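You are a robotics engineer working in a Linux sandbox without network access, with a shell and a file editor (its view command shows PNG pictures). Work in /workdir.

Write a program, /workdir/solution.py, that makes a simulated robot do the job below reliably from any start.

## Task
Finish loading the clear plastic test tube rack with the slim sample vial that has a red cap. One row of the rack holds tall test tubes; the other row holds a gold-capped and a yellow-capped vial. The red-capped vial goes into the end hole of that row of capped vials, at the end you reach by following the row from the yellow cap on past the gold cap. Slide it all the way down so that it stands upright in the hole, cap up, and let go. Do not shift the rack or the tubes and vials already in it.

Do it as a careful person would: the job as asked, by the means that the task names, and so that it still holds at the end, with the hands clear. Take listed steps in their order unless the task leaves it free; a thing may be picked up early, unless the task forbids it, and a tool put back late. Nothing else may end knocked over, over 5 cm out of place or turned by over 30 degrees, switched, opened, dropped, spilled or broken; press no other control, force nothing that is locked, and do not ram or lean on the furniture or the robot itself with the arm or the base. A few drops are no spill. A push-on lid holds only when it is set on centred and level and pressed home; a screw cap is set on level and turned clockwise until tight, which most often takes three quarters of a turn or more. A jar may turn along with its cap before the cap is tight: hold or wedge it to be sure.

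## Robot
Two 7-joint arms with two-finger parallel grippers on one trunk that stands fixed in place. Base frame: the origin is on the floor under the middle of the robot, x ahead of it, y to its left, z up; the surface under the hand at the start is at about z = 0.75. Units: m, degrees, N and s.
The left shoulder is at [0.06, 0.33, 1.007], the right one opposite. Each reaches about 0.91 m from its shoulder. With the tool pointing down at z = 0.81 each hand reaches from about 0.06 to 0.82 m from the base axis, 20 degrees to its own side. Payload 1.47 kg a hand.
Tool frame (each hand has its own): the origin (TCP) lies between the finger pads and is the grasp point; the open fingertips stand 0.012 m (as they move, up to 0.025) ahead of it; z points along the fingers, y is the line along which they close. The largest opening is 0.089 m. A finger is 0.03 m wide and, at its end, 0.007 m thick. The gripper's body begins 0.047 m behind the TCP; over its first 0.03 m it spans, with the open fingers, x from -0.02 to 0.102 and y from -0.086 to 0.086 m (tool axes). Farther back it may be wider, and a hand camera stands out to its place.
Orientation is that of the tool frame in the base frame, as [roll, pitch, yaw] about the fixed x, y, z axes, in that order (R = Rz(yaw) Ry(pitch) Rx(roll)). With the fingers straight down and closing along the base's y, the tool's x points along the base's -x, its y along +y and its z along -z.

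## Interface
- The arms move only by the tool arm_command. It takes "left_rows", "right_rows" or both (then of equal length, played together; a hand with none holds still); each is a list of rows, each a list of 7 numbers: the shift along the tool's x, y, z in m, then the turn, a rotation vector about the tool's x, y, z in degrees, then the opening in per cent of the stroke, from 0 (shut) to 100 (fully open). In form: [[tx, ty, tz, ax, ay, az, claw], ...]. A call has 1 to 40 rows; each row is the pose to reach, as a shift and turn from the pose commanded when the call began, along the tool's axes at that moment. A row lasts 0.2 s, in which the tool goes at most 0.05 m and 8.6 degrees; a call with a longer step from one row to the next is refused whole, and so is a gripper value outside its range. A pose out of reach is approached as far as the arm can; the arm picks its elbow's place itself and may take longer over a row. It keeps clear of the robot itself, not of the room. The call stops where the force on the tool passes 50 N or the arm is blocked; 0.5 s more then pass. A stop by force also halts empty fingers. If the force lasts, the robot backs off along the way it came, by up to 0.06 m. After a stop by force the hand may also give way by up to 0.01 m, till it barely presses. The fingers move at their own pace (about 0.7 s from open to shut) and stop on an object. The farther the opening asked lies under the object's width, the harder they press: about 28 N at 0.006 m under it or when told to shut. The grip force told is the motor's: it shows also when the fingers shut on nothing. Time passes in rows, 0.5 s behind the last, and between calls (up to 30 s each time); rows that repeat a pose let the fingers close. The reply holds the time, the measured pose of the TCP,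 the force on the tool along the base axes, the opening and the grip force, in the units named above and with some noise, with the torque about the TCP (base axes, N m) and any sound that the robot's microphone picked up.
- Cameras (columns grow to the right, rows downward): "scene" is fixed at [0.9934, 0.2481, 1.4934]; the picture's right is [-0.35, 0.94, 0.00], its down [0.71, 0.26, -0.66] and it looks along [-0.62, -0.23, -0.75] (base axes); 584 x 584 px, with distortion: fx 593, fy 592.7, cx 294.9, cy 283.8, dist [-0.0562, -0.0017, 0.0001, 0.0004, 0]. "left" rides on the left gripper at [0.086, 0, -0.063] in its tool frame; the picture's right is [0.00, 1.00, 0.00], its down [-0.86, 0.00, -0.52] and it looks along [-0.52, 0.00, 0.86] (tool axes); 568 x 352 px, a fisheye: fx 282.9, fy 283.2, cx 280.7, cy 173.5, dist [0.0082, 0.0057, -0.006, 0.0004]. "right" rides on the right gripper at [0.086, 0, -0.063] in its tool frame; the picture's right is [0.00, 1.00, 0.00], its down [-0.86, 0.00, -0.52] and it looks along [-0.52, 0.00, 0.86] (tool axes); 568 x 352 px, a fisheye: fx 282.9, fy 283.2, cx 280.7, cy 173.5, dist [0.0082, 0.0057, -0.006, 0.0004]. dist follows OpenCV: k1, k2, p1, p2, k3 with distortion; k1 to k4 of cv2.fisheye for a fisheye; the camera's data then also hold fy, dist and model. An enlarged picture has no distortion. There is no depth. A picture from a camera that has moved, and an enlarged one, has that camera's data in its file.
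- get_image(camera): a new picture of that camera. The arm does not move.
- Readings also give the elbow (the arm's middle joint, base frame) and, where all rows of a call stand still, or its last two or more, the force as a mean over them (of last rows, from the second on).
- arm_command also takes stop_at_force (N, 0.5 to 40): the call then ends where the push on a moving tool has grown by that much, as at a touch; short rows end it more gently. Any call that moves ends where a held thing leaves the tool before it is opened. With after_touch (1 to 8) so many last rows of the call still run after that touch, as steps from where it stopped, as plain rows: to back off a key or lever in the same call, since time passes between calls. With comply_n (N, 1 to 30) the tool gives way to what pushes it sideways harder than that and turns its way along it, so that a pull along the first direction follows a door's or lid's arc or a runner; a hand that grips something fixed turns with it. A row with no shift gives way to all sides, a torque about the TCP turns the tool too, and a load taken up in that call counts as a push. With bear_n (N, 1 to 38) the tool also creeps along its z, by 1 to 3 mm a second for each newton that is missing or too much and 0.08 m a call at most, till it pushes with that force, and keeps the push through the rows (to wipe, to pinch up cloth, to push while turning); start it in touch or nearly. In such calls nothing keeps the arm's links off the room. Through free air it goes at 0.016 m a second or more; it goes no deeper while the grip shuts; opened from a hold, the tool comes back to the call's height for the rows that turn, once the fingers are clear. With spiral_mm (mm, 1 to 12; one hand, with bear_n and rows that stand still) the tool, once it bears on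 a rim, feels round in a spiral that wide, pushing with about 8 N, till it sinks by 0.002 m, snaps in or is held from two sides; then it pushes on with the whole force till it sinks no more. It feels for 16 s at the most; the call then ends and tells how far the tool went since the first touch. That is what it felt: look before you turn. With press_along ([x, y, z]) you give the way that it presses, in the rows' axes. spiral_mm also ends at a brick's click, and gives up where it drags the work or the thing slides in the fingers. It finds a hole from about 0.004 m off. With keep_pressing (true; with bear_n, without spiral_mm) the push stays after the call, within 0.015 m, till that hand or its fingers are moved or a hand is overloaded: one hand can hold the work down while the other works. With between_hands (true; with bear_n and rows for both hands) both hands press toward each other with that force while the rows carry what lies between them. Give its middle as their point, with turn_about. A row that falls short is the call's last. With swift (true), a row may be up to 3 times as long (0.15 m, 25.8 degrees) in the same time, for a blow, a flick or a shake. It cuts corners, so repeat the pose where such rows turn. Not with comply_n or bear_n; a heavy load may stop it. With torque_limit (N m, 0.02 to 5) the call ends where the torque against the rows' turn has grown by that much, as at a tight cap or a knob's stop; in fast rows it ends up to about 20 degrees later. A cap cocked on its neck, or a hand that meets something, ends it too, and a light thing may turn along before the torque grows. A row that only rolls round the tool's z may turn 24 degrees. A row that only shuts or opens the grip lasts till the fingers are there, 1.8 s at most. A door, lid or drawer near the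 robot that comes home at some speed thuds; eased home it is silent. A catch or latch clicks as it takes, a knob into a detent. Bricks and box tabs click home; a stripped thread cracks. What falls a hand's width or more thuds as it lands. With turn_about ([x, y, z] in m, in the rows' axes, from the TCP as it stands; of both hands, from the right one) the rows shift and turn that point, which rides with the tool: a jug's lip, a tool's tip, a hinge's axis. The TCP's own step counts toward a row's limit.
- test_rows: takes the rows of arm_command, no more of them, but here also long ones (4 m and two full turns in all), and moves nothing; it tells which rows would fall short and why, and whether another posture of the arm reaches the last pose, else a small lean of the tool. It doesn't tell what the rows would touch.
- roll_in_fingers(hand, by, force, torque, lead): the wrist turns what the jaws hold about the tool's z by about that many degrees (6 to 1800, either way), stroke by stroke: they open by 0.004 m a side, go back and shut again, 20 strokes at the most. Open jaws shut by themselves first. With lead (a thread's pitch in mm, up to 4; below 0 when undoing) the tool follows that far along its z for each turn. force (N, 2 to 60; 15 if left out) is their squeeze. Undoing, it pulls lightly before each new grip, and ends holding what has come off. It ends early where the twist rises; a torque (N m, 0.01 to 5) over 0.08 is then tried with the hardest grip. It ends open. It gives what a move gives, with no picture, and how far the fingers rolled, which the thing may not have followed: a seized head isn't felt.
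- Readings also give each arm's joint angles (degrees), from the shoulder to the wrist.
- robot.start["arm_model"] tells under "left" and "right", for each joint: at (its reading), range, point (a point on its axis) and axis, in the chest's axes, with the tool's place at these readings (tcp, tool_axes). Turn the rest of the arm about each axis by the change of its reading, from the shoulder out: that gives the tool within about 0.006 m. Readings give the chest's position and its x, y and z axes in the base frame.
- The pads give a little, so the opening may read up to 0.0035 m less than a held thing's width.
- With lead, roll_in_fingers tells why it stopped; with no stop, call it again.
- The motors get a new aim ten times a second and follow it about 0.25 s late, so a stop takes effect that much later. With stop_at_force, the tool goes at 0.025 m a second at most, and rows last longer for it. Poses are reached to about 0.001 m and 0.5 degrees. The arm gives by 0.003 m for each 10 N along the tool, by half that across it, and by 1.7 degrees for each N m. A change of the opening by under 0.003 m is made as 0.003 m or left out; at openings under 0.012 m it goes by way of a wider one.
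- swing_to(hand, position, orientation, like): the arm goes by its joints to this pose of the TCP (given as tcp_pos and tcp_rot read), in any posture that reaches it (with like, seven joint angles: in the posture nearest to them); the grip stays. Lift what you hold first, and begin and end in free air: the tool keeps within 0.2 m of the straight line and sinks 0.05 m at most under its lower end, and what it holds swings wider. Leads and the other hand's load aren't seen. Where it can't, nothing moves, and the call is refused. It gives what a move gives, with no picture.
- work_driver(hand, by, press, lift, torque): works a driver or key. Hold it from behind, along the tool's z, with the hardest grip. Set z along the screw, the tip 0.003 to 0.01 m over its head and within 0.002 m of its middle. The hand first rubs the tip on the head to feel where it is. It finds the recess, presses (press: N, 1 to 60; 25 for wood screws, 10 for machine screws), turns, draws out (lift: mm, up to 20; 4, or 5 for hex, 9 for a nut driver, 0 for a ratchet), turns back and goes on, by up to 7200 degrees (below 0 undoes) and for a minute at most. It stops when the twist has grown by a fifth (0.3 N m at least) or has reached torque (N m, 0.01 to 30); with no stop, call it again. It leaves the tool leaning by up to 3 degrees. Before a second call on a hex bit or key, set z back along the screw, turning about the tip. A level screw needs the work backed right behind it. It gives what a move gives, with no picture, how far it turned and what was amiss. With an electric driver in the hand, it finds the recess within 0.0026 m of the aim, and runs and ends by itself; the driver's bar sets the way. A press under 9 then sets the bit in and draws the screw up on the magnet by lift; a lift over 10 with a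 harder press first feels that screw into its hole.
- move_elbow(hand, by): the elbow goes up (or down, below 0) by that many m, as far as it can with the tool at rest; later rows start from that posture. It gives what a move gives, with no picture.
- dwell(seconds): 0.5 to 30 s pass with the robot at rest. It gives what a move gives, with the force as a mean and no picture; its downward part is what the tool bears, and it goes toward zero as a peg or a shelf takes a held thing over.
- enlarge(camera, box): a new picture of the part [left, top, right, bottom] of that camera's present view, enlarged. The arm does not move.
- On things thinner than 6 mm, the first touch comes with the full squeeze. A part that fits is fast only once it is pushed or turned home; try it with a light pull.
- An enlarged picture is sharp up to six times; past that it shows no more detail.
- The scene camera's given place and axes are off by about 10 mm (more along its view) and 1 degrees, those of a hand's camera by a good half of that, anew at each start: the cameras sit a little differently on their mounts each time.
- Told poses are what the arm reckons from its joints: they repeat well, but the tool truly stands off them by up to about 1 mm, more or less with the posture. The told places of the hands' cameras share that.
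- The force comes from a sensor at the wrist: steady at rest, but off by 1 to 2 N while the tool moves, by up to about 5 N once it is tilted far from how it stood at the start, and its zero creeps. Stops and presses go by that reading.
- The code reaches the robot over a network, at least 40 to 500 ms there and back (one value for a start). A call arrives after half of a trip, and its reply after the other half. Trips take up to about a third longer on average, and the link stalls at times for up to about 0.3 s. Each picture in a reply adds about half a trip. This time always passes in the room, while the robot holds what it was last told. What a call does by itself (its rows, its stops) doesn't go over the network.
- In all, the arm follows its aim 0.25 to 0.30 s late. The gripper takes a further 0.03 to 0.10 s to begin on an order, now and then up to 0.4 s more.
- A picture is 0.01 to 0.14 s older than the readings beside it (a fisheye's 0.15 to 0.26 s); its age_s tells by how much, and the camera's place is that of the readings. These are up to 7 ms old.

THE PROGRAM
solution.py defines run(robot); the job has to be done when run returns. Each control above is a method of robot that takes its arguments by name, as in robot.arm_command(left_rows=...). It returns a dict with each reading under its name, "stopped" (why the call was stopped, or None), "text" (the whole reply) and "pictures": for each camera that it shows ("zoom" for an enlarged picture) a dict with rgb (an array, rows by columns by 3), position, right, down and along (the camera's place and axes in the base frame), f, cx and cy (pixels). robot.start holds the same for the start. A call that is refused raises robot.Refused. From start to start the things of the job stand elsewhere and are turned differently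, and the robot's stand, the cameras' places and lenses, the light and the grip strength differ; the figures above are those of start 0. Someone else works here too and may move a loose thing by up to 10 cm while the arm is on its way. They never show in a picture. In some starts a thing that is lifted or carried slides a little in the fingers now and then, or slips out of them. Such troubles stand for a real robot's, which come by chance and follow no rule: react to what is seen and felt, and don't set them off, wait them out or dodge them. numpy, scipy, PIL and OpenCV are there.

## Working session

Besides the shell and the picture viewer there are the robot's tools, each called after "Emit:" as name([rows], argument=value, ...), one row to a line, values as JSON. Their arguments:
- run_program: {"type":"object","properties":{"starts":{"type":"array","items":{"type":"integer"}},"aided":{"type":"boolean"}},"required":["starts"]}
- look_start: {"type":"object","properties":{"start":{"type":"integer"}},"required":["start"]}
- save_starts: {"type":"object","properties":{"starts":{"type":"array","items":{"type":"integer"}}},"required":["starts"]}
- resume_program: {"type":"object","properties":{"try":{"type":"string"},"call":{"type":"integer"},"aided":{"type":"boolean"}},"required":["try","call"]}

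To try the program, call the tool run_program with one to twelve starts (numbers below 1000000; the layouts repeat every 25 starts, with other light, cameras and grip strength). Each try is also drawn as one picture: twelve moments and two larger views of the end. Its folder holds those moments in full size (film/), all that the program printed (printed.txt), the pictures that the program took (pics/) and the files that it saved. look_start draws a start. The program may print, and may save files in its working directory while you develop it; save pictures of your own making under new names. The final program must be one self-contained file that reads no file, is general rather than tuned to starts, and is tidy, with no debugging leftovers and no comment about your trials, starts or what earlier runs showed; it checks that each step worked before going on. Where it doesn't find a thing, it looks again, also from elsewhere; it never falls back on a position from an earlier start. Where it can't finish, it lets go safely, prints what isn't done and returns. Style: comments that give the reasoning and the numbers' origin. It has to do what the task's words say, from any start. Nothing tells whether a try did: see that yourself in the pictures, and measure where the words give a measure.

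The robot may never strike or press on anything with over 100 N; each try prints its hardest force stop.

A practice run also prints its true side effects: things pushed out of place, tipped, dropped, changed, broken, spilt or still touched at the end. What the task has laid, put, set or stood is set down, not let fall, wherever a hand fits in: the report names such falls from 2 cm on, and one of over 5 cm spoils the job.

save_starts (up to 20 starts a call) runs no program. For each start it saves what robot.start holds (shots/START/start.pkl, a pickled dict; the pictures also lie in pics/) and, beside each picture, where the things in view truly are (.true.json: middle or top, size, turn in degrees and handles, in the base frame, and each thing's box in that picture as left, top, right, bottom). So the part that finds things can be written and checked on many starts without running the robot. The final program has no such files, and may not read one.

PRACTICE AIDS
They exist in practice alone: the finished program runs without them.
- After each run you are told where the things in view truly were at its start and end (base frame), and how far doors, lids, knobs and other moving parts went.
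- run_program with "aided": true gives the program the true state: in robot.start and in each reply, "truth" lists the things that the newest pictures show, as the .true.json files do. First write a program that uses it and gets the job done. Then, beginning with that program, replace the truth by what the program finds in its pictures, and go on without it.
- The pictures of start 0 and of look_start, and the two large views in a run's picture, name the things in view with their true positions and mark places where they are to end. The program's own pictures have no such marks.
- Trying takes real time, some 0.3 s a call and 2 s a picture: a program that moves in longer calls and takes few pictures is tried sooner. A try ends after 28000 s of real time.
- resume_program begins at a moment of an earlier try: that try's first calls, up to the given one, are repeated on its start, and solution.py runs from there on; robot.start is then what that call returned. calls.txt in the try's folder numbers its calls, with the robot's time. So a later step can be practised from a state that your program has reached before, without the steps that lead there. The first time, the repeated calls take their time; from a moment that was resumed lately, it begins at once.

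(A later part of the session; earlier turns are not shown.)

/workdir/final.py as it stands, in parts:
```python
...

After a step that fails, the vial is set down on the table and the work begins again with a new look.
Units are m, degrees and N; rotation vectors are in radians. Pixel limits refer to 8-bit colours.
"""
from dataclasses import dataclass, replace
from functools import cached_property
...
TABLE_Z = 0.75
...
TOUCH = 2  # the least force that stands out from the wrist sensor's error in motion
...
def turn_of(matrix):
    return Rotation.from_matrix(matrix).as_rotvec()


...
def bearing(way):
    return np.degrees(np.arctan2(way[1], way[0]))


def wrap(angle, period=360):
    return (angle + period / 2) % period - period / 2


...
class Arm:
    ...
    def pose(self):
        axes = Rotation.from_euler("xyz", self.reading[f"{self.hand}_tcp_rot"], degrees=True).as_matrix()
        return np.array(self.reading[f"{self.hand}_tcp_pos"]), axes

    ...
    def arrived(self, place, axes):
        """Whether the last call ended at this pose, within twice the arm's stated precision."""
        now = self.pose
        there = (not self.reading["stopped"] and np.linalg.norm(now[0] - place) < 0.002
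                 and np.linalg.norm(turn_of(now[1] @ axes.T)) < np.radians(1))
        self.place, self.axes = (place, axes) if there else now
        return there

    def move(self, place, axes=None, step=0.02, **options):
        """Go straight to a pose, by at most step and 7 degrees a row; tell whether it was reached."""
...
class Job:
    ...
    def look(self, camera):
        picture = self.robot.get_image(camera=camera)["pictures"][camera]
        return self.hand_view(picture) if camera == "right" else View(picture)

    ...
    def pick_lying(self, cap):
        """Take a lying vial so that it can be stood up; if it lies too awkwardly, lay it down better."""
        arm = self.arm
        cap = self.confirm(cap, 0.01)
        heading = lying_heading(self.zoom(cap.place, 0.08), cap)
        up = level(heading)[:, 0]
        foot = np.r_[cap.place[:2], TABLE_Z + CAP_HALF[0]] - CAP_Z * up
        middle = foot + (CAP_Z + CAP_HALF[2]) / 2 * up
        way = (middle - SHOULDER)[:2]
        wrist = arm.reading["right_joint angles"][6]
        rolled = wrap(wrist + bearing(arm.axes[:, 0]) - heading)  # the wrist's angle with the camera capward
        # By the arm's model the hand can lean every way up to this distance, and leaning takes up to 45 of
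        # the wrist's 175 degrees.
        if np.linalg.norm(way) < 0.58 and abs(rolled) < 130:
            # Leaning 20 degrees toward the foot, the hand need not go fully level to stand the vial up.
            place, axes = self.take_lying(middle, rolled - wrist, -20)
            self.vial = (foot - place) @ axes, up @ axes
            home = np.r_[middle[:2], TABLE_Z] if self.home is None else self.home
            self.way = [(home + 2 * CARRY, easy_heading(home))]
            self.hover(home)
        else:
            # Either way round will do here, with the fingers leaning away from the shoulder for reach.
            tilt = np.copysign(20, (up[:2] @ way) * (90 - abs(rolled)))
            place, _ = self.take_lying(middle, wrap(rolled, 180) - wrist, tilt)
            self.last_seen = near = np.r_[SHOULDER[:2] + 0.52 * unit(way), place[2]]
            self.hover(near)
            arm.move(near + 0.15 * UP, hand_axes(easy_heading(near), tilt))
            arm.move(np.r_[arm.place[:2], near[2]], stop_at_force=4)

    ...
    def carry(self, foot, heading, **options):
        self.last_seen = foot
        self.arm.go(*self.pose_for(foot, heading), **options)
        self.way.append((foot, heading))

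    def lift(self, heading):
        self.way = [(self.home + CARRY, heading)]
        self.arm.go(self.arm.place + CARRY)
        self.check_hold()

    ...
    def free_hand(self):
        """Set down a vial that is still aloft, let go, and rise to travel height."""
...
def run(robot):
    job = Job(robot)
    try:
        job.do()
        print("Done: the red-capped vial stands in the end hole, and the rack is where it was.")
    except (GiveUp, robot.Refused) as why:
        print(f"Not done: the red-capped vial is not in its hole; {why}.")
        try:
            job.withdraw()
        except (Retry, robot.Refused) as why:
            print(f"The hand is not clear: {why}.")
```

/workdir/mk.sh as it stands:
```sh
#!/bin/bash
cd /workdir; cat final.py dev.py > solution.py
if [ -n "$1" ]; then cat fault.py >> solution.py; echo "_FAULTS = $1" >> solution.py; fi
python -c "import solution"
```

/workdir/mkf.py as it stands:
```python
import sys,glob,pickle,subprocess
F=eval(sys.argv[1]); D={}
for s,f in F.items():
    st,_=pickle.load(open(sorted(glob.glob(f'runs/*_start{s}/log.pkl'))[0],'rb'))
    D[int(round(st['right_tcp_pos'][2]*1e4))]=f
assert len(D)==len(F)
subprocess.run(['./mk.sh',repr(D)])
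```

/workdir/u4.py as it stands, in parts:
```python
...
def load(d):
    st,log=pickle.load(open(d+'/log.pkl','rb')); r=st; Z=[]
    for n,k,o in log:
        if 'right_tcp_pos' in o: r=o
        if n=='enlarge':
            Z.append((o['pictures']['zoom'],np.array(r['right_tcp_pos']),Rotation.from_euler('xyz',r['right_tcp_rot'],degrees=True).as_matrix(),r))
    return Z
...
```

```bash
cd /workdir && grep -v "^cap_marks\|^slide_of" runs/021_start151017/notes.txt | sed -n 7,26p | cut -c1-150; python - <<'E'
import pickle,glob,numpy as np
from scipy.spatial.transform import Rotation as R
# misses of each plain move, from rows
errs=[]
for d in sorted(glob.glob('runs/01[6-9]_*/log.pkl')+glob.glob('runs/02*/log.pkl')):
    st,log=pickle.load(open(d,'rb'))
    for i,(n,k,o) in enumerate(log):
        if n=='swing_to':
            e=np.linalg.norm(np.array(o['right_tcp_pos'])-k['position'])*1000
            a=np.degrees((R.from_euler('xyz',o['right_tcp_rot'],degrees=True)*R.from_euler('xyz',k['orientation'],degrees=True).inv()).magnitude())
            errs.append((e,a))
e=np.array(errs); print(len(e),np.percentile(e,[50,90,99,100],axis=0).round(2).T)
st,log=pickle.load(open('runs/021_start151017/log.pkl','rb'))
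for i in range(13,22):
    n,k,o=log[i]
    if n=='arm_command': print(i+1,np.round(k['right_rows'][-1],4),o['right_tcp_rot'],o['text'][-150:].split('1.0]]')[-1])
E
```

```text
  #10 arm_c 24.300 [0.7254, 0.1403, 0.9984] [  6  63  64  57 -70  49  22] [-0.4, -0.1, -0.2] 0.050  
  #11 swing 26.400 [0.5403, 0.0481, 1.0002] [ 36  13  11 104 -42  50  81] [-0.2, 0.1, 0.0] 0.050  
fit_cap 13 [553.98  60.71 831.09] 40.345 False
seated 13 False [-220.81  -29.9    -6.82]
  #14 arm_c 27.900 [0.5403, 0.0486, 0.9999] [ 36  13  11 104 -42  50  80] [-0.3, 0.3, -0.2] 0.050  
  #15 arm_c 29.800 [0.5502, 0.0656, 0.9671] [ 47  37   6  70 -38  83 111] [0.4, 0.5, 0.4] 0.050  
  #16 arm_c 32.000 [0.5317, 0.0874, 1.0353] [ 51  39   6  56 -38  95 106] [0.0, 0.2, -0.6] 0.050  
  #17 arm_c 33.100 [0.5314, 0.0875, 1.0009] [ 50  38   6  62 -38  90 109] [0.0, 0.2, 0.3] 0.050  
  #18 arm_c 34.000 [0.5313, 0.0876, 1.0006] [ 50  38   6  62 -38  90 109] [0.2, 0.1, -0.2] 0.050  
  #19 swing 35.700 [0.5536, 0.0611, 1.0005] [ 35  15  12 102 -42  47  75] [-0.4, 0.2, -0.3] 0.050  
fit_cap 21 [553.59  62.26 832.58] 39.911 False
seated 21 False [-221.2   -28.35   -5.33]
  #22 arm_c 37.000 [0.5542, 0.0603, 1.0004] [ 35  15  12 102 -42  47  75] [-0.2, 0.0, -0.1] 0.050  
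  #23 arm_c 39.100 [0.5487, 0.0581, 0.9652] [ 12  12  27 119 -13  15   7] [-0.6, 0.0, 0.0] 0.050  
fit_cap 24 [554.    62.7  832.34] 40.085 False
  #25 arm_c 43.100 [0.549, 0.0592, 0.8897] [ 21  20  16 121 -24   5  17] [-0.9, 0.1, 0.2] 0.050  
fit_cap 26 [554.41  62.72 831.57] 40.271 False
  #27 arm_c 45.800 [0.5498, 0.0585, 0.8445] [ 27  26   8 121 -27  -2  20] [-0.2, -0.3, -0.1] 0.050  
fit_cap 28 [554.65  62.57 831.29] 40.196 False
  #29 arm_c 47.000 [0.5498, 0.0587, 0.8447] [ 27  26   8 121 -27  -2  20] [-0.3, -0.2, -0.1] 0.022  
274 [[0.6  0.91 1.6  2.14]
 [0.22 0.33 0.42 0.49]]
14 [ 0.      0.      0.      0.      0.      0.     56.3698] [-180.0, -35.0, -9.7] 
15 [-1.46000e-02 -1.81000e-02  3.25000e-02 -2.28640e+01 -0.00000e+00
  3.26532e+01  5.63698e+01] [-179.6, -35.0, -50.1] 
16 [ 1.72000e-02 -2.00000e-04 -7.46000e-02  0.00000e+00  0.00000e+00
  0.00000e+00  5.63698e+01] [180.0, -35.0, -49.8] 
17 [-2.02000e-02 -0.00000e+00  2.89000e-02  0.00000e+00  0.00000e+00
  0.00000e+00  5.63698e+01] [-179.9, -35.1, -49.9] 
18 [ 0.      0.      0.      0.      0.      0.     56.3698] [-179.9, -35.1, -49.9] 
22 [ 0.      0.      0.      0.      0.      0.     56.3698] [-179.9, -34.9, -4.9] 
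```

```bash
cd /workdir && python - <<'E'
import pickle,glob,numpy as np
from scipy.spatial.transform import Rotation as R
np.set_printoptions(precision=1,suppress=True)
def chain(d,show=()):
    st,log=pickle.load(open(d,'rb')); P=None; out=[]
    for i,(n,k,o) in enumerate(log):
        if n=='swing_to': P=np.array(k['position']); A=R.from_euler('xyz',k['orientation'],degrees=True)
        elif n=='arm_command' and 'right_rows' in k and P is not None:
            r=k['right_rows'][-1]; P=P+A.apply(r[:3]); A=A*R.from_rotvec(r[3:6],degrees=True)
            e=(np.array(o['right_tcp_pos'])-P)*1000
            if o['stopped']: P=None; continue
            out.append((np.linalg.norm(e),np.linalg.norm(r[:3])*1000,len(k['right_rows'])))
            if i+1 in show: print(i+1,e,o['text'][-100:].split('1.0]]')[-1])
    return out
chain('runs/021_start151017/log.pkl',range(14,19))
E=np.array([x for d in glob.glob('runs/01[789]_*/log.pkl') for x in chain(d)])
print(len(E),np.percentile(E[:,0],[50,90,99,100]), np.sort(E[:,0])[-10:])
E
```

```text
14 [ 0.  -0.1 -0.1] 
15 [0.2 0.2 2.1] 
16 [ 0.1  0.  -0.7] 
17 [-0.2  0.1  0.2] 
18 [-0.3  0.2 -0.1] 
381 [0.5 0.8 1.1 1.8] [1.  1.  1.  1.  1.1 1.1 1.2 1.2 1.2 1.8]
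```

```bash
cd /workdir && python - <<'E'
s=open('final.py').read()
def rep(a,b):
    global s
    assert s.count(a)==1,(s.count(a),a)
    s=s.replace(a,b)
rep('''        """Whether the last call ended at this pose, within twice the arm's stated precision."""
        now = self.pose
        there = (not self.reading["stopped"] and np.linalg.norm(now[0] - place) < 0.002
                 and np.linalg.norm(turn_of(now[1] @ axes.T)) < np.radians(1))''','''        """Whether the last call ended at this pose. After a brisk move the arm may still lag by 2 mm."""
        now = self.pose
        there = (not self.reading["stopped"] and np.linalg.norm(now[0] - place) < 0.004
                 and np.linalg.norm(turn_of(now[1] @ axes.T)) < np.radians(1.5))''')
rep('''    except (GiveUp, robot.Refused) as why:
''','''    except Exception as why:  # whatever went wrong, the vial must not be left in the hand
''')
open('final.py','w').write(s)
E
python mkf.py '{161022:("move",-0.05,-0.08),141015:("move",0,-0.1),41004:("move",-0.02,0.1),151017:("move",0.08,0.06),131013:("move",0.09,0.04)}'
```

```text
(no output)
```

Emit:
run_program(starts=[161022,141015,41004,151017,131013], aided=true)

```text
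start 161022: the program ran to its end; ended at 89 s after 66 calls; force stops 0; side effects: none; picture: runs/022_start161022/film.png
truly, at the start (base frame, m): red-capped sample vial middle [0.333, -0.024, 0.789], turned 37.0 degrees; front left rack hole top [0.724, 0.04, 0.757], turned 86.0 degrees; square sample cap middle [0.333, -0.024, 0.831], turned 37.0 degrees; toner cap middle [0.701, -0.264, 0.918], turned 178.0 degrees; test tube middle [0.703, 0.167, 0.832], turned 90.0 degrees; test tube middle [0.702, 0.142, 0.832], turned 90.0 degrees; test tube middle [0.7, 0.117, 0.832], turned 90.0 degrees; test tube middle [0.698, 0.092, 0.832], turned 90.0 degrees; large storage basket middle [0.576, 0.482, 0.83], turned 89.0 degrees; square sample cap middle [0.731, 0.14, 0.842], turned 86.0 degrees; test tube middle [0.696, 0.067, 0.832], turned 90.0 degrees; toner bottle middle [0.701, -0.264, 0.835], turned 178.0 degrees; white wiping cloth middle [0.575, 0.42, 0.754], its own corners [[0.638, 0.364, 0.754], [0.62, 0.492, 0.754], [0.511, 0.477, 0.754], [0.529, 0.348, 0.755]], 100% lying open; wide sample cap middle [0.727, 0.09, 0.82], turned 90.0 degrees; sample cap middle [0.733, -0.239, 0.815], turned 90.0 degrees; flacon cap middle [0.679, -0.179, 0.764], turned 93.0 degrees
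truly, at the end (base frame, m): red-capped sample vial middle [0.724, 0.04, 0.796], turned 135.0 degrees; front left rack hole top [0.724, 0.04, 0.757], turned 86.0 degrees; square sample cap middle [0.724, 0.04, 0.838], turned 135.0 degrees; test tube middle [0.696, 0.067, 0.832], turned 90.0 degrees; dropper cap middle [0.747, 0.0, 0.806], turned 125.0 degrees; test tube middle [0.698, 0.092, 0.832], turned 90.0 degrees; dropper cap middle [0.766, 0.035, 0.804], turned 120.0 degrees; wide sample cap middle [0.727, 0.09, 0.82], turned 90.0 degrees; test tube middle [0.7, 0.117, 0.832], turned 90.0 degrees; square sample cap middle [0.731, 0.14, 0.842], turned 86.0 degrees; test tube middle [0.702, 0.142, 0.832], turned 90.0 degrees; test tube middle [0.703, 0.167, 0.832], turned 90.0 degrees; dropper bottle middle [0.747, 0.0, 0.785], turned 125.0 degrees; gold-capped sample vial middle [0.727, 0.09, 0.787], turned 90.0 degrees; dropper bottle middle [0.766, 0.035, 0.783], turned 120.0 degrees; test tube rack middle [0.713, 0.104, 0.786], turned 86.0 degrees
FAULT ('move', -0.05, -0.08)
Beginning again: (moved).
Done: the red-capped vial stands in the end hole, and the rack is where it was.

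start 141015: the program ran to its end; ended at 97 s after 66 calls; force stops 0; side effects: none; picture: runs/022_start141015/film.png
truly, at the start (base frame, m): red-capped sample vial middle [0.365, -0.083, 0.789], turned 117.0 degrees; front left rack hole top [0.724, -0.01, 0.757], turned 86.0 degrees; square sample cap middle [0.365, -0.083, 0.831], turned 117.0 degrees; test tube middle [0.7, 0.067, 0.832], turned 90.0 degrees; test tube middle [0.698, 0.042, 0.832], turned 90.0 degrees; test tube middle [0.702, 0.092, 0.832], turned 90.0 degrees; test tube middle [0.696, 0.017, 0.832], turned 90.0 degrees; test tube middle [0.703, 0.117, 0.832], turned 90.0 degrees; toner cap middle [0.701, -0.314, 0.918], turned 178.0 degrees; square sample cap middle [0.731, 0.09, 0.842], turned 86.0 degrees; wide sample cap middle [0.727, 0.04, 0.82], turned 90.0 degrees; test tube rack middle [0.713, 0.054, 0.786], turned 86.0 degrees; yellow-capped sample vial middle [0.731, 0.09, 0.798], turned 86.0 degrees
truly, at the end (base frame, m): red-capped sample vial middle [0.723, -0.01, 0.796], turned -135.0 degrees; front left rack hole top [0.724, -0.01, 0.757], turned 86.0 degrees; square sample cap middle [0.723, -0.01, 0.838], turned -135.0 degrees; test tube middle [0.696, 0.017, 0.832], turned 90.0 degrees; dropper cap middle [0.746, -0.051, 0.806], turned 125.0 degrees; test tube middle [0.698, 0.042, 0.832], turned 90.0 degrees; dropper cap middle [0.766, -0.016, 0.804], turned 120.0 degrees; wide sample cap middle [0.727, 0.04, 0.82], turned 90.0 degrees; test tube middle [0.7, 0.067, 0.832], turned 90.0 degrees; square sample cap middle [0.731, 0.09, 0.842], turned 86.0 degrees; test tube middle [0.702, 0.092, 0.832], turned 90.0 degrees; test tube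 middle [0.703, 0.117, 0.832], turned 90.0 degrees; dropper bottle middle [0.746, -0.051, 0.785], turned 125.0 degrees; gold-capped sample vial middle [0.727, 0.04, 0.787], turned 90.0 degrees; dropper bottle middle [0.766, -0.016, 0.783], turned 120.0 degrees; test tube rack middle [0.714, 0.053, 0.786], turned 86.0 degrees
FAULT ('move', 0, -0.1)
Beginning again: (moved).
Done: the red-capped vial stands in the end hole, and the rack is where it was.

start 41004: the program ran to its end; ended at 110 s after 69 calls; force stops 0; side effects: none; picture: runs/022_start41004/film.png
truly, at the start (base frame, m): red-capped sample vial middle [0.388, 0.031, 0.789], turned -49.0 degrees; front left rack hole top [0.724, 0.09, 0.757], turned 86.0 degrees; square sample cap middle [0.388, 0.031, 0.831], turned -49.0 degrees; toner cap middle [0.701, -0.214, 0.918], turned 178.0 degrees; toner bottle middle [0.701, -0.214, 0.835], turned 178.0 degrees; flacon cap middle [0.679, -0.129, 0.764], turned 93.0 degrees; sample cap middle [0.733, -0.189, 0.815], turned 90.0 degrees; sample cap middle [0.742, -0.211, 0.814], turned 90.0 degrees; flacon cap middle [0.683, -0.021, 0.764], turned 84.0 degrees; white-capped sample tube middle [0.733, -0.189, 0.781], turned 90.0 degrees; wide sample cap middle [0.758, -0.21, 0.813], turned 90.0 degrees; yellow-capped sample tube middle [0.742, -0.211, 0.781], turned 90.0 degrees; green perfume flacon middle [0.731, -0.126, 0.764], turned 93.0 degrees; test tube middle [0.703, 0.217, 0.832], turned 90.0 degrees; test tube middle [0.702, 0.192, 0.832], turned 90.0 degrees; test tube middle [0.7, 0.167, 0.832], turned 90.0 degrees
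truly, at the end (base frame, m): red-capped sample vial middle [0.724, 0.09, 0.796], turned 45.0 degrees; front left rack hole top [0.724, 0.09, 0.757], turned 86.0 degrees; square sample cap middle [0.724, 0.09, 0.838], turned 45.0 degrees; test tube middle [0.696, 0.117, 0.832], turned 90.0 degrees; dropper cap middle [0.746, 0.05, 0.806], turned 125.0 degrees; test tube middle [0.698, 0.142, 0.832], turned 90.0 degrees; dropper cap middle [0.766, 0.085, 0.804], turned 120.0 degrees; wide sample cap middle [0.727, 0.14, 0.82], turned 90.0 degrees; test tube middle [0.7, 0.167, 0.832], turned 90.0 degrees; square sample cap middle [0.731, 0.19, 0.842], turned 86.0 degrees; test tube middle [0.702, 0.192, 0.832], turned 90.0 degrees; test tube middle [0.703, 0.217, 0.832], turned 90.0 degrees; dropper bottle middle [0.746, 0.05, 0.785], turned 125.0 degrees; gold-capped sample vial middle [0.727, 0.14, 0.787], turned 90.0 degrees; dropper bottle middle [0.766, 0.085, 0.783], turned 120.0 degrees; test tube rack middle [0.713, 0.154, 0.786], turned 86.0 degrees
FAULT ('move', -0.02, 0.1)
Beginning again: (moved).
Done: the red-capped vial stands in the end hole, and the rack is where it was.

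start 151017: the program ran to its end; ended at 97 s after 66 calls; force stops 0; side effects: none; picture: runs/022_start151017/film.png
truly, at the start (base frame, m): red-capped sample vial middle [0.553, 0.062, 0.789], turned 130.0 degrees; front left rack hole top [0.774, 0.09, 0.757], turned 86.0 degrees; square sample cap middle [0.553, 0.062, 0.831], turned 130.0 degrees; toner cap middle [0.751, -0.214, 0.918], turned 178.0 degrees; toner bottle middle [0.751, -0.214, 0.835], turned 178.0 degrees; flacon cap middle [0.729, -0.129, 0.764], turned 93.0 degrees; flacon cap middle [0.733, -0.021, 0.764], turned 84.0 degrees; sample cap middle [0.783, -0.189, 0.815], turned 90.0 degrees; sample cap middle [0.791, -0.211, 0.814], turned 90.0 degrees; white-capped sample tube middle [0.783, -0.189, 0.781], turned 90.0 degrees; wide sample cap middle [0.807, -0.21, 0.813], turned 90.0 degrees; green perfume flacon middle [0.781, -0.126, 0.764], turned 93.0 degrees; yellow-capped sample tube middle [0.791, -0.211, 0.781], turned 90.0 degrees; test tube middle [0.746, 0.117, 0.832], turned 90.0 degrees; lettered box lid middle [0.622, -0.454, 0.778], turned 91.0 degrees; test tube middle [0.753, 0.217, 0.832], turned 90.0 degrees
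truly, at the end (base frame, m): red-capped sample vial middle [0.773, 0.09, 0.796], turned 135.0 degrees; front left rack hole top [0.774, 0.09, 0.757], turned 86.0 degrees; square sample cap middle [0.773, 0.09, 0.838], turned 135.0 degrees; test tube middle [0.746, 0.117, 0.832], turned 90.0 degrees; dropper cap middle [0.796, 0.049, 0.806], turned 125.0 degrees; test tube middle [0.748, 0.142, 0.832], turned 90.0 degrees; dropper cap middle [0.816, 0.084, 0.804], turned 120.0 degrees; wide sample cap middle [0.777, 0.14, 0.82], turned 90.0 degrees; test tube middle [0.75, 0.167, 0.832], turned 90.0 degrees; square sample cap middle [0.781, 0.19, 0.842], turned 86.0 degrees; test tube middle [0.752, 0.192, 0.832], turned 90.0 degrees; test tube middle [0.753, 0.217, 0.832], turned 90.0 degrees; dropper bottle middle [0.796, 0.049, 0.785], turned 125.0 degrees; gold-capped sample vial middle [0.777, 0.14, 0.787], turned 90.0 degrees; dropper bottle middle [0.816, 0.084, 0.783], turned 120.0 degrees; test tube rack middle [0.764, 0.154, 0.786], turned 86.0 degrees
FAULT ('move', 0.08, 0.06)
Beginning again: (moved).
Done: the red-capped vial stands in the end hole, and the rack is where it was.

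start 131013: the program ran to its end; ended at 90 s after 66 calls; force stops 0; side effects: none; picture: runs/022_start131013/film.png
truly, at the start (base frame, m): red-capped sample vial middle [0.496, -0.006, 0.789], turned 148.0 degrees; front left rack hole top [0.724, 0.04, 0.757], turned 86.0 degrees; square sample cap middle [0.496, -0.006, 0.831], turned 148.0 degrees; test tube middle [0.703, 0.167, 0.832], turned 90.0 degrees; test tube middle [0.702, 0.142, 0.832], turned 90.0 degrees; toner cap middle [0.701, -0.264, 0.918], turned 178.0 degrees; test tube middle [0.7, 0.117, 0.832], turned 90.0 degrees; test tube middle [0.698, 0.092, 0.832], turned 90.0 degrees; large storage basket middle [0.576, 0.482, 0.83], turned 89.0 degrees; square sample cap middle [0.731, 0.14, 0.842], turned 86.0 degrees; test tube middle [0.696, 0.067, 0.832], turned 90.0 degrees; white wiping cloth middle [0.575, 0.42, 0.754], its own corners [[0.638, 0.364, 0.754], [0.62, 0.492, 0.754], [0.511, 0.477, 0.754], [0.529, 0.348, 0.755]], 100% lying open; sample cap middle [0.55, 0.52, 0.818], turned 90.0 degrees; wide sample cap middle [0.727, 0.09, 0.82], turned 90.0 degrees; slim glass vial middle [0.73, 0.346, 0.819], turned 88.0 degrees; yellow-capped sample vial middle [0.731, 0.14, 0.798], turned 86.0 degrees
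truly, at the end (base frame, m): red-capped sample vial middle [0.724, 0.039, 0.796], turned -135.0 degrees; front left rack hole top [0.724, 0.04, 0.757], turned 86.0 degrees; square sample cap middle [0.724, 0.039, 0.838], turned -135.0 degrees; test tube middle [0.696, 0.067, 0.832], turned 90.0 degrees; dropper cap middle [0.747, 0.0, 0.806], turned 125.0 degrees; test tube middle [0.698, 0.092, 0.832], turned 90.0 degrees; dropper cap middle [0.766, 0.035, 0.804], turned 120.0 degrees; wide sample cap middle [0.727, 0.09, 0.82], turned 90.0 degrees; test tube middle [0.7, 0.117, 0.832], turned 90.0 degrees; square sample cap middle [0.731, 0.14, 0.842], turned 86.0 degrees; test tube middle [0.702, 0.142, 0.832], turned 90.0 degrees; test tube middle [0.703, 0.167, 0.832], turned 90.0 degrees; dropper bottle middle [0.747, 0.0, 0.785], turned 125.0 degrees; gold-capped sample vial middle [0.727, 0.09, 0.787], turned 90.0 degrees; dropper bottle middle [0.766, 0.035, 0.783], turned 120.0 degrees; test tube rack middle [0.713, 0.104, 0.786], turned 86.0 degrees
FAULT ('move', 0.09, 0.04)
Beginning again: (moved).
Done: the red-capped vial stands in the end hole, and the rack is where it was.
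```

```bash
cd /workdir && (python -m pyflakes final.py 2>&1 | head); awk 'length>110{print FILENAME": "FNR}' final.py; wc -l final.py; grep -n -i "trial\|start \|starts\|earlier\|debug\|open(\|truth" final.py; a=$(grep -n "# Taking the vial" final.py | cut -d: -f1); sed -n "$a,\$p" final.py | sed -n '1,48p;104,260p'
```

```text
python3.13: No module named pyflakes
1005 final.py
    # Taking the vial

    def pick_heading(self, cap):
        """The easiest heading square to the cap's flats at which the gripper's body misses the tubes."""
        tubes = self.rack.world(self.rack.rims[:, :3]) - cap.place

        def clearance(heading):
            # Under the rims' height the hand takes up 0.03 m ahead, 0.15 behind and 0.08 to the sides.
            ahead, aside, _ = (tubes @ level(heading)).T
            return min(np.max([ahead - 0.03, -0.15 - ahead, abs(aside) - 0.08], 0).min(), 0)

        easy = easy_heading(cap.place)
        return max(easy + wrap(cap.yaw - easy, 90) + np.array([0, 90, -90]), key=clearance)

    def shut(self):
        self.arm.grip(0.022)  # nearly, at first, so that the pads meet the vial slowly
        self.arm.grip(0)
        if not self.arm.holding:
            raise Retry("the fingers did not shut on the vial")

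    def pick(self, cap):
        """Take the standing vial by its cap, looking again at each step down."""
        arm = self.arm
        arm.grip(0.05)
        heading = self.pick_heading(cap)
        # At 0.045 the fingertips are still over the cap; from there on they pass it with 18 mm to spare.
        for height, options in ((0.12, {}), (0.045, {"stop_at_force": 4}), (0, {"stop_at_force": 4})):
            heading += wrap(cap.yaw - heading, 90)
            axes = hand_axes(heading, TILT)
            arm.go(np.r_[cap.place[:2], TABLE_Z + CAP_Z + height] - axes @ GRASP_POINT, axes, **options)
            cap = self.confirm(cap, 0.01 if height else 0.002)
        self.shut()
        self.home = np.r_[cap.place[:2], TABLE_Z]
        # The vial still stands on the table, so this picture shows how the cap looks when it is upright.
        view = self.zoom(cap.place, 0.02)
        left = -arm.pose[1][:, 1]
        ahead = unit(np.cross(left, UP))
        axes = np.column_stack([ahead, left, np.cross(ahead, left)])
        top = cap.place + CAP_HALF[2] * UP
        marks = cap_marks(view, top, axes)
        if marks is None:
            raise Retry("the cap does not show between the fingers")
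        self.grasp = (top - view.place) @ view.axes, view.axes.T @ axes, marks
        self.check_hold(view)
        self.lift(heading)

    def take_lying(self, middle, roll, tilt):
        """From the pose over a lying vial, roll the hand by so much, take the vial and come back.
    # Holding the vial

    @property
    def foot(self):
        place, axes = self.arm.pose
        return place + axes @ self.vial[0]

    def check_hold(self, view=None):
        """Measure where the vial now is in the fingers."""
        place, tool = self.arm.pose
        view = view or self.zoom(self.foot + tool @ self.vial[1] * CAP_Z, 0.02)
        top, axes, first = view.place + view.axes @ self.grasp[0], view.axes @ self.grasp[1], self.grasp[2]
        marks = cap_marks(view, top, axes) if self.arm.holding else None
        if marks is None:
            raise Retry("the cap is no longer between the fingers")
        ahead, rise, lean = slide_of(marks, first, ((view.place - top) @ axes)[[0, 2]])
        up = axes @ [np.sin(lean), 0, np.cos(lean)]
        foot = top + axes @ [ahead, first[2:].mean(), rise] - (CAP_Z + CAP_HALF[2]) * up
        self.vial = (foot - place) @ tool, up @ tool
        # Beyond this the lean is no longer measured well, or the cap nears the pads' ends.
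        if abs(lean) > MOST_LEAN or np.hypot(ahead, rise) > 0.01:
            raise Retry("the vial has slid in the fingers")

    def pose_for(self, foot, heading):
        """The tool's pose that has the held vial upright with its foot at a place."""
        held_foot, up = self.vial
        axes = hand_axes(heading, np.degrees(np.arctan2(up[0], -up[2])))
        return foot - axes @ held_foot, axes

    def carry(self, foot, heading, **options):
        self.last_seen = foot
        self.arm.go(*self.pose_for(foot, heading), **options)
        self.way.append((foot, heading))

    def lift(self, heading):
        self.way = [(self.home + CARRY, heading)]
        self.arm.go(self.arm.place + CARRY)
        self.check_hold()

    def lower(self, floor, heading):
        """Lower the vial till it touches something: briskly to 6 mm over a floor, then at 5 mm a second."""
        if self.arm.move(*self.pose_for(floor + 0.006 * UP, heading), step=0.005, stop_at_force=TOUCH):
            self.arm.move(self.arm.place - 0.02 * UP, step=0.001, stop_at_force=TOUCH)

    def insert(self):
        """Carry the vial to the hole and slide it down till it stands on the floor."""
        # The hand comes from beyond the row's end, where its body is clear of the tall tubes, turned
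        # toward the arm's own direction by as much as that allows.
        inward = bearing(self.rack.origin - self.rack.seat)
        heading = inward + np.clip(wrap(bearing(self.rack.seat - SHOULDER) - inward), -41, 41)
        # It stops short of the rack to see that this is still there, and turns toward the row only then:
        # turning nearer to the shoulder would flip the wrist into a posture with less reach.
        short = self.rack.seat + level(heading) @ [-0.11, 0, 0] + CARRY
        self.carry(short, bearing(short - SHOULDER) - 45)
        self.carry(short, heading)
        self.check_hold()
        self.check_rack()
        self.carry(self.rack.seat + CARRY, heading)
        for _ in range(3):
            self.carry(self.rack.seat + (DEPTH + 0.015) * UP, heading, step=0.01)
            self.check_rack()
            self.check_hold()
            # The last correction is made while the foot is still over the top plate.
            if self.arm.move(*self.pose_for(self.rack.seat + (DEPTH + 0.005) * UP, heading),
                             step=0.005, stop_at_force=TOUCH):
                self.lower(self.rack.seat, heading)
            self.check_hold()
            # The plates are 29 mm apart, so a touch within 8 mm of the floor's height is the floor.
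            if abs(self.foot[2] - self.rack.seat[2]) < 0.008:
                self.way = []
                return
            self.arm.go(self.arm.place + (self.rack.seat[2] + DEPTH + 0.015 - self.foot[2]) * UP, step=0.01)
        raise Retry("the vial does not go down the hole")

    def set_down(self):
        """Take the vial back the way it came, and stand it on the table."""
        for foot, heading in reversed(self.way):
            self.last_seen = foot
            self.arm.go(*self.pose_for(foot, heading))
        self.lower(np.r_[foot[:2], TABLE_Z], heading)
        if self.arm.holding and self.foot[2] > TABLE_Z + 0.015:
            # The next attempt lifts it again and tries a little nearer to the robot.
            self.way = [(foot - [0.04, 0, 0], heading), (foot, heading)]
            raise Retry("something is under the vial")

    def free_hand(self):
        """Set down a vial that is still aloft, let go, and rise to travel height."""
        arm = self.arm
        if arm.holding and self.way:
            self.set_down()
        self.way = []
        if arm.place[2] < TRAVEL_Z - 0.01:
            if arm.claw == 0:
                arm.grip(0.024)  # 5 mm off the cap on each side, and still clear of the next tube
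            # Back out along the fingers, then up. At the edge of the arm's reach only a swing gets there.
            arm.move(arm.place - 0.05 * arm.axes[:, 2] + 0.03 * UP, step=0.01)
            if not (arm.move(np.r_[arm.place[:2], TRAVEL_Z]) or self.hover(arm.place)):
                raise Retry("the hand cannot rise")

    def attempt(self):
        """Go on from whatever state things are in; tell whether the vial is then seen in its hole."""
        self.free_hand()
        if self.rack is None:
            self.survey()
        self.arm.grip(0.05)
        cap = self.find_cap()
        if cap.lying:
            self.pick_lying(cap)
            return False
        if not self.seated(cap):
            self.pick(cap)
            self.insert()
            self.free_hand()
        self.check_rack()
        return self.seated(self.measure_cap(self.rack.seat + CAP_Z * UP))

    def do(self):
        if not Arm(self.robot, "left").move(LEFT_REST, step=0.045):
            print("The left arm did not get all the way aside.")  # the right arm keeps clear of it anyway
        self.last_seen = next((place for place, _ in red_spots(View(self.lens))), None)
        for _ in range(ROUNDS):
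            try:
                if self.attempt():
                    return
            except Retry as why:
                print(f"Beginning again: {why}.")
        raise GiveUp(f"{ROUNDS} attempts were not enough")

    def withdraw(self):
        """Let go safely. If the way back is barred, the vial goes straight down till it is borne."""
        try:
            self.free_hand()
        except Retry:
            if self.arm.holding:
                self.arm.move(np.r_[self.arm.place[:2], TABLE_Z], step=0.01, stop_at_force=TOUCH)
            self.way = []
            self.free_hand()


def run(robot):
    job = Job(robot)
    try:
        job.do()
        print("Done: the red-capped vial stands in the end hole, and the rack is where it was.")
    except Exception as why:  # whatever went wrong, the vial must not be left in the hand
        print(f"Not done: the red-capped vial is not in its hole; {why}.")
        try:
            job.withdraw()
        except (Retry, robot.Refused) as why:
            print(f"The hand is not clear: {why}.")
```

```bash
cd /workdir && python - <<'E'
s=open('final.py').read()
def rep(a,b):
    global s
    assert s.count(a)==1,(s.count(a),a)
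    s=s.replace(a,b)
rep('''        try:
            self.free_hand()
        except Retry:
            if self.arm.holding:
                self.arm.move(np.r_[self.arm.place[:2], TABLE_Z], step=0.01, stop_at_force=TOUCH)
            self.way = []
            self.free_hand()
''','''        with suppress(Retry):
            self.free_hand()
        if self.arm.holding:
            self.arm.move(np.r_[self.arm.place[:2], TABLE_Z], step=0.01, stop_at_force=TOUCH)
        self.way = []
        self.free_hand()
''')
rep("from dataclasses import","from contextlib import suppress\nfrom dataclasses import")
rep("the red-capped vial is not in its hole; {why}","the red-capped vial is not seen in its hole; {why}")
rep('''After a step that fails, the vial is set down on the table and the work begins again with a new look.
''','''After a step that fails, the vial is set down on the table and the work begins again with a new look.
A vial that has fallen over is stood up first.

''')
rep('''        rolled = wrap(wrist + bearing(arm.axes[:, 0]) - heading)  # the wrist's angle with the camera capward
''','''        # The wrist's angle at which the camera is on the side of the cap.
        rolled = wrap(wrist + bearing(arm.axes[:, 0]) - heading)
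''')
rep('''    def lift(self, heading):
''','''    def lift(self, heading):
        """Raise the vial from the table, and see that it came along."""
''')
rep('''    def carry(self, foot, heading, **options):
''','''    def carry(self, foot, heading, **options):
        """Move the upright vial's foot to a place, and note the way for going back."""
''')
open('final.py','w').write(s)
E
awk 'length>110{print FILENAME": "FNR}' final.py
python - <<'E'
import ast,re
src=open('/workdir/final.py').read(); t=ast.parse(src)
names=[n.name for n in ast.walk(t) if isinstance(n,(ast.FunctionDef,ast.ClassDef))]+[x.id for n in t.body if isinstance(n,ast.Assign) for x in n.targets]
print('unused:',[n for n in names if len(re.findall(r'\b'+n+r'\b',src))<2])
E
cp final.py solution.py && python -c "import solution" && md5sum solution.py
```

```text
unused: ['run']
ec0dea7f9865d42b60270aaa467f80ec  solution.py
```

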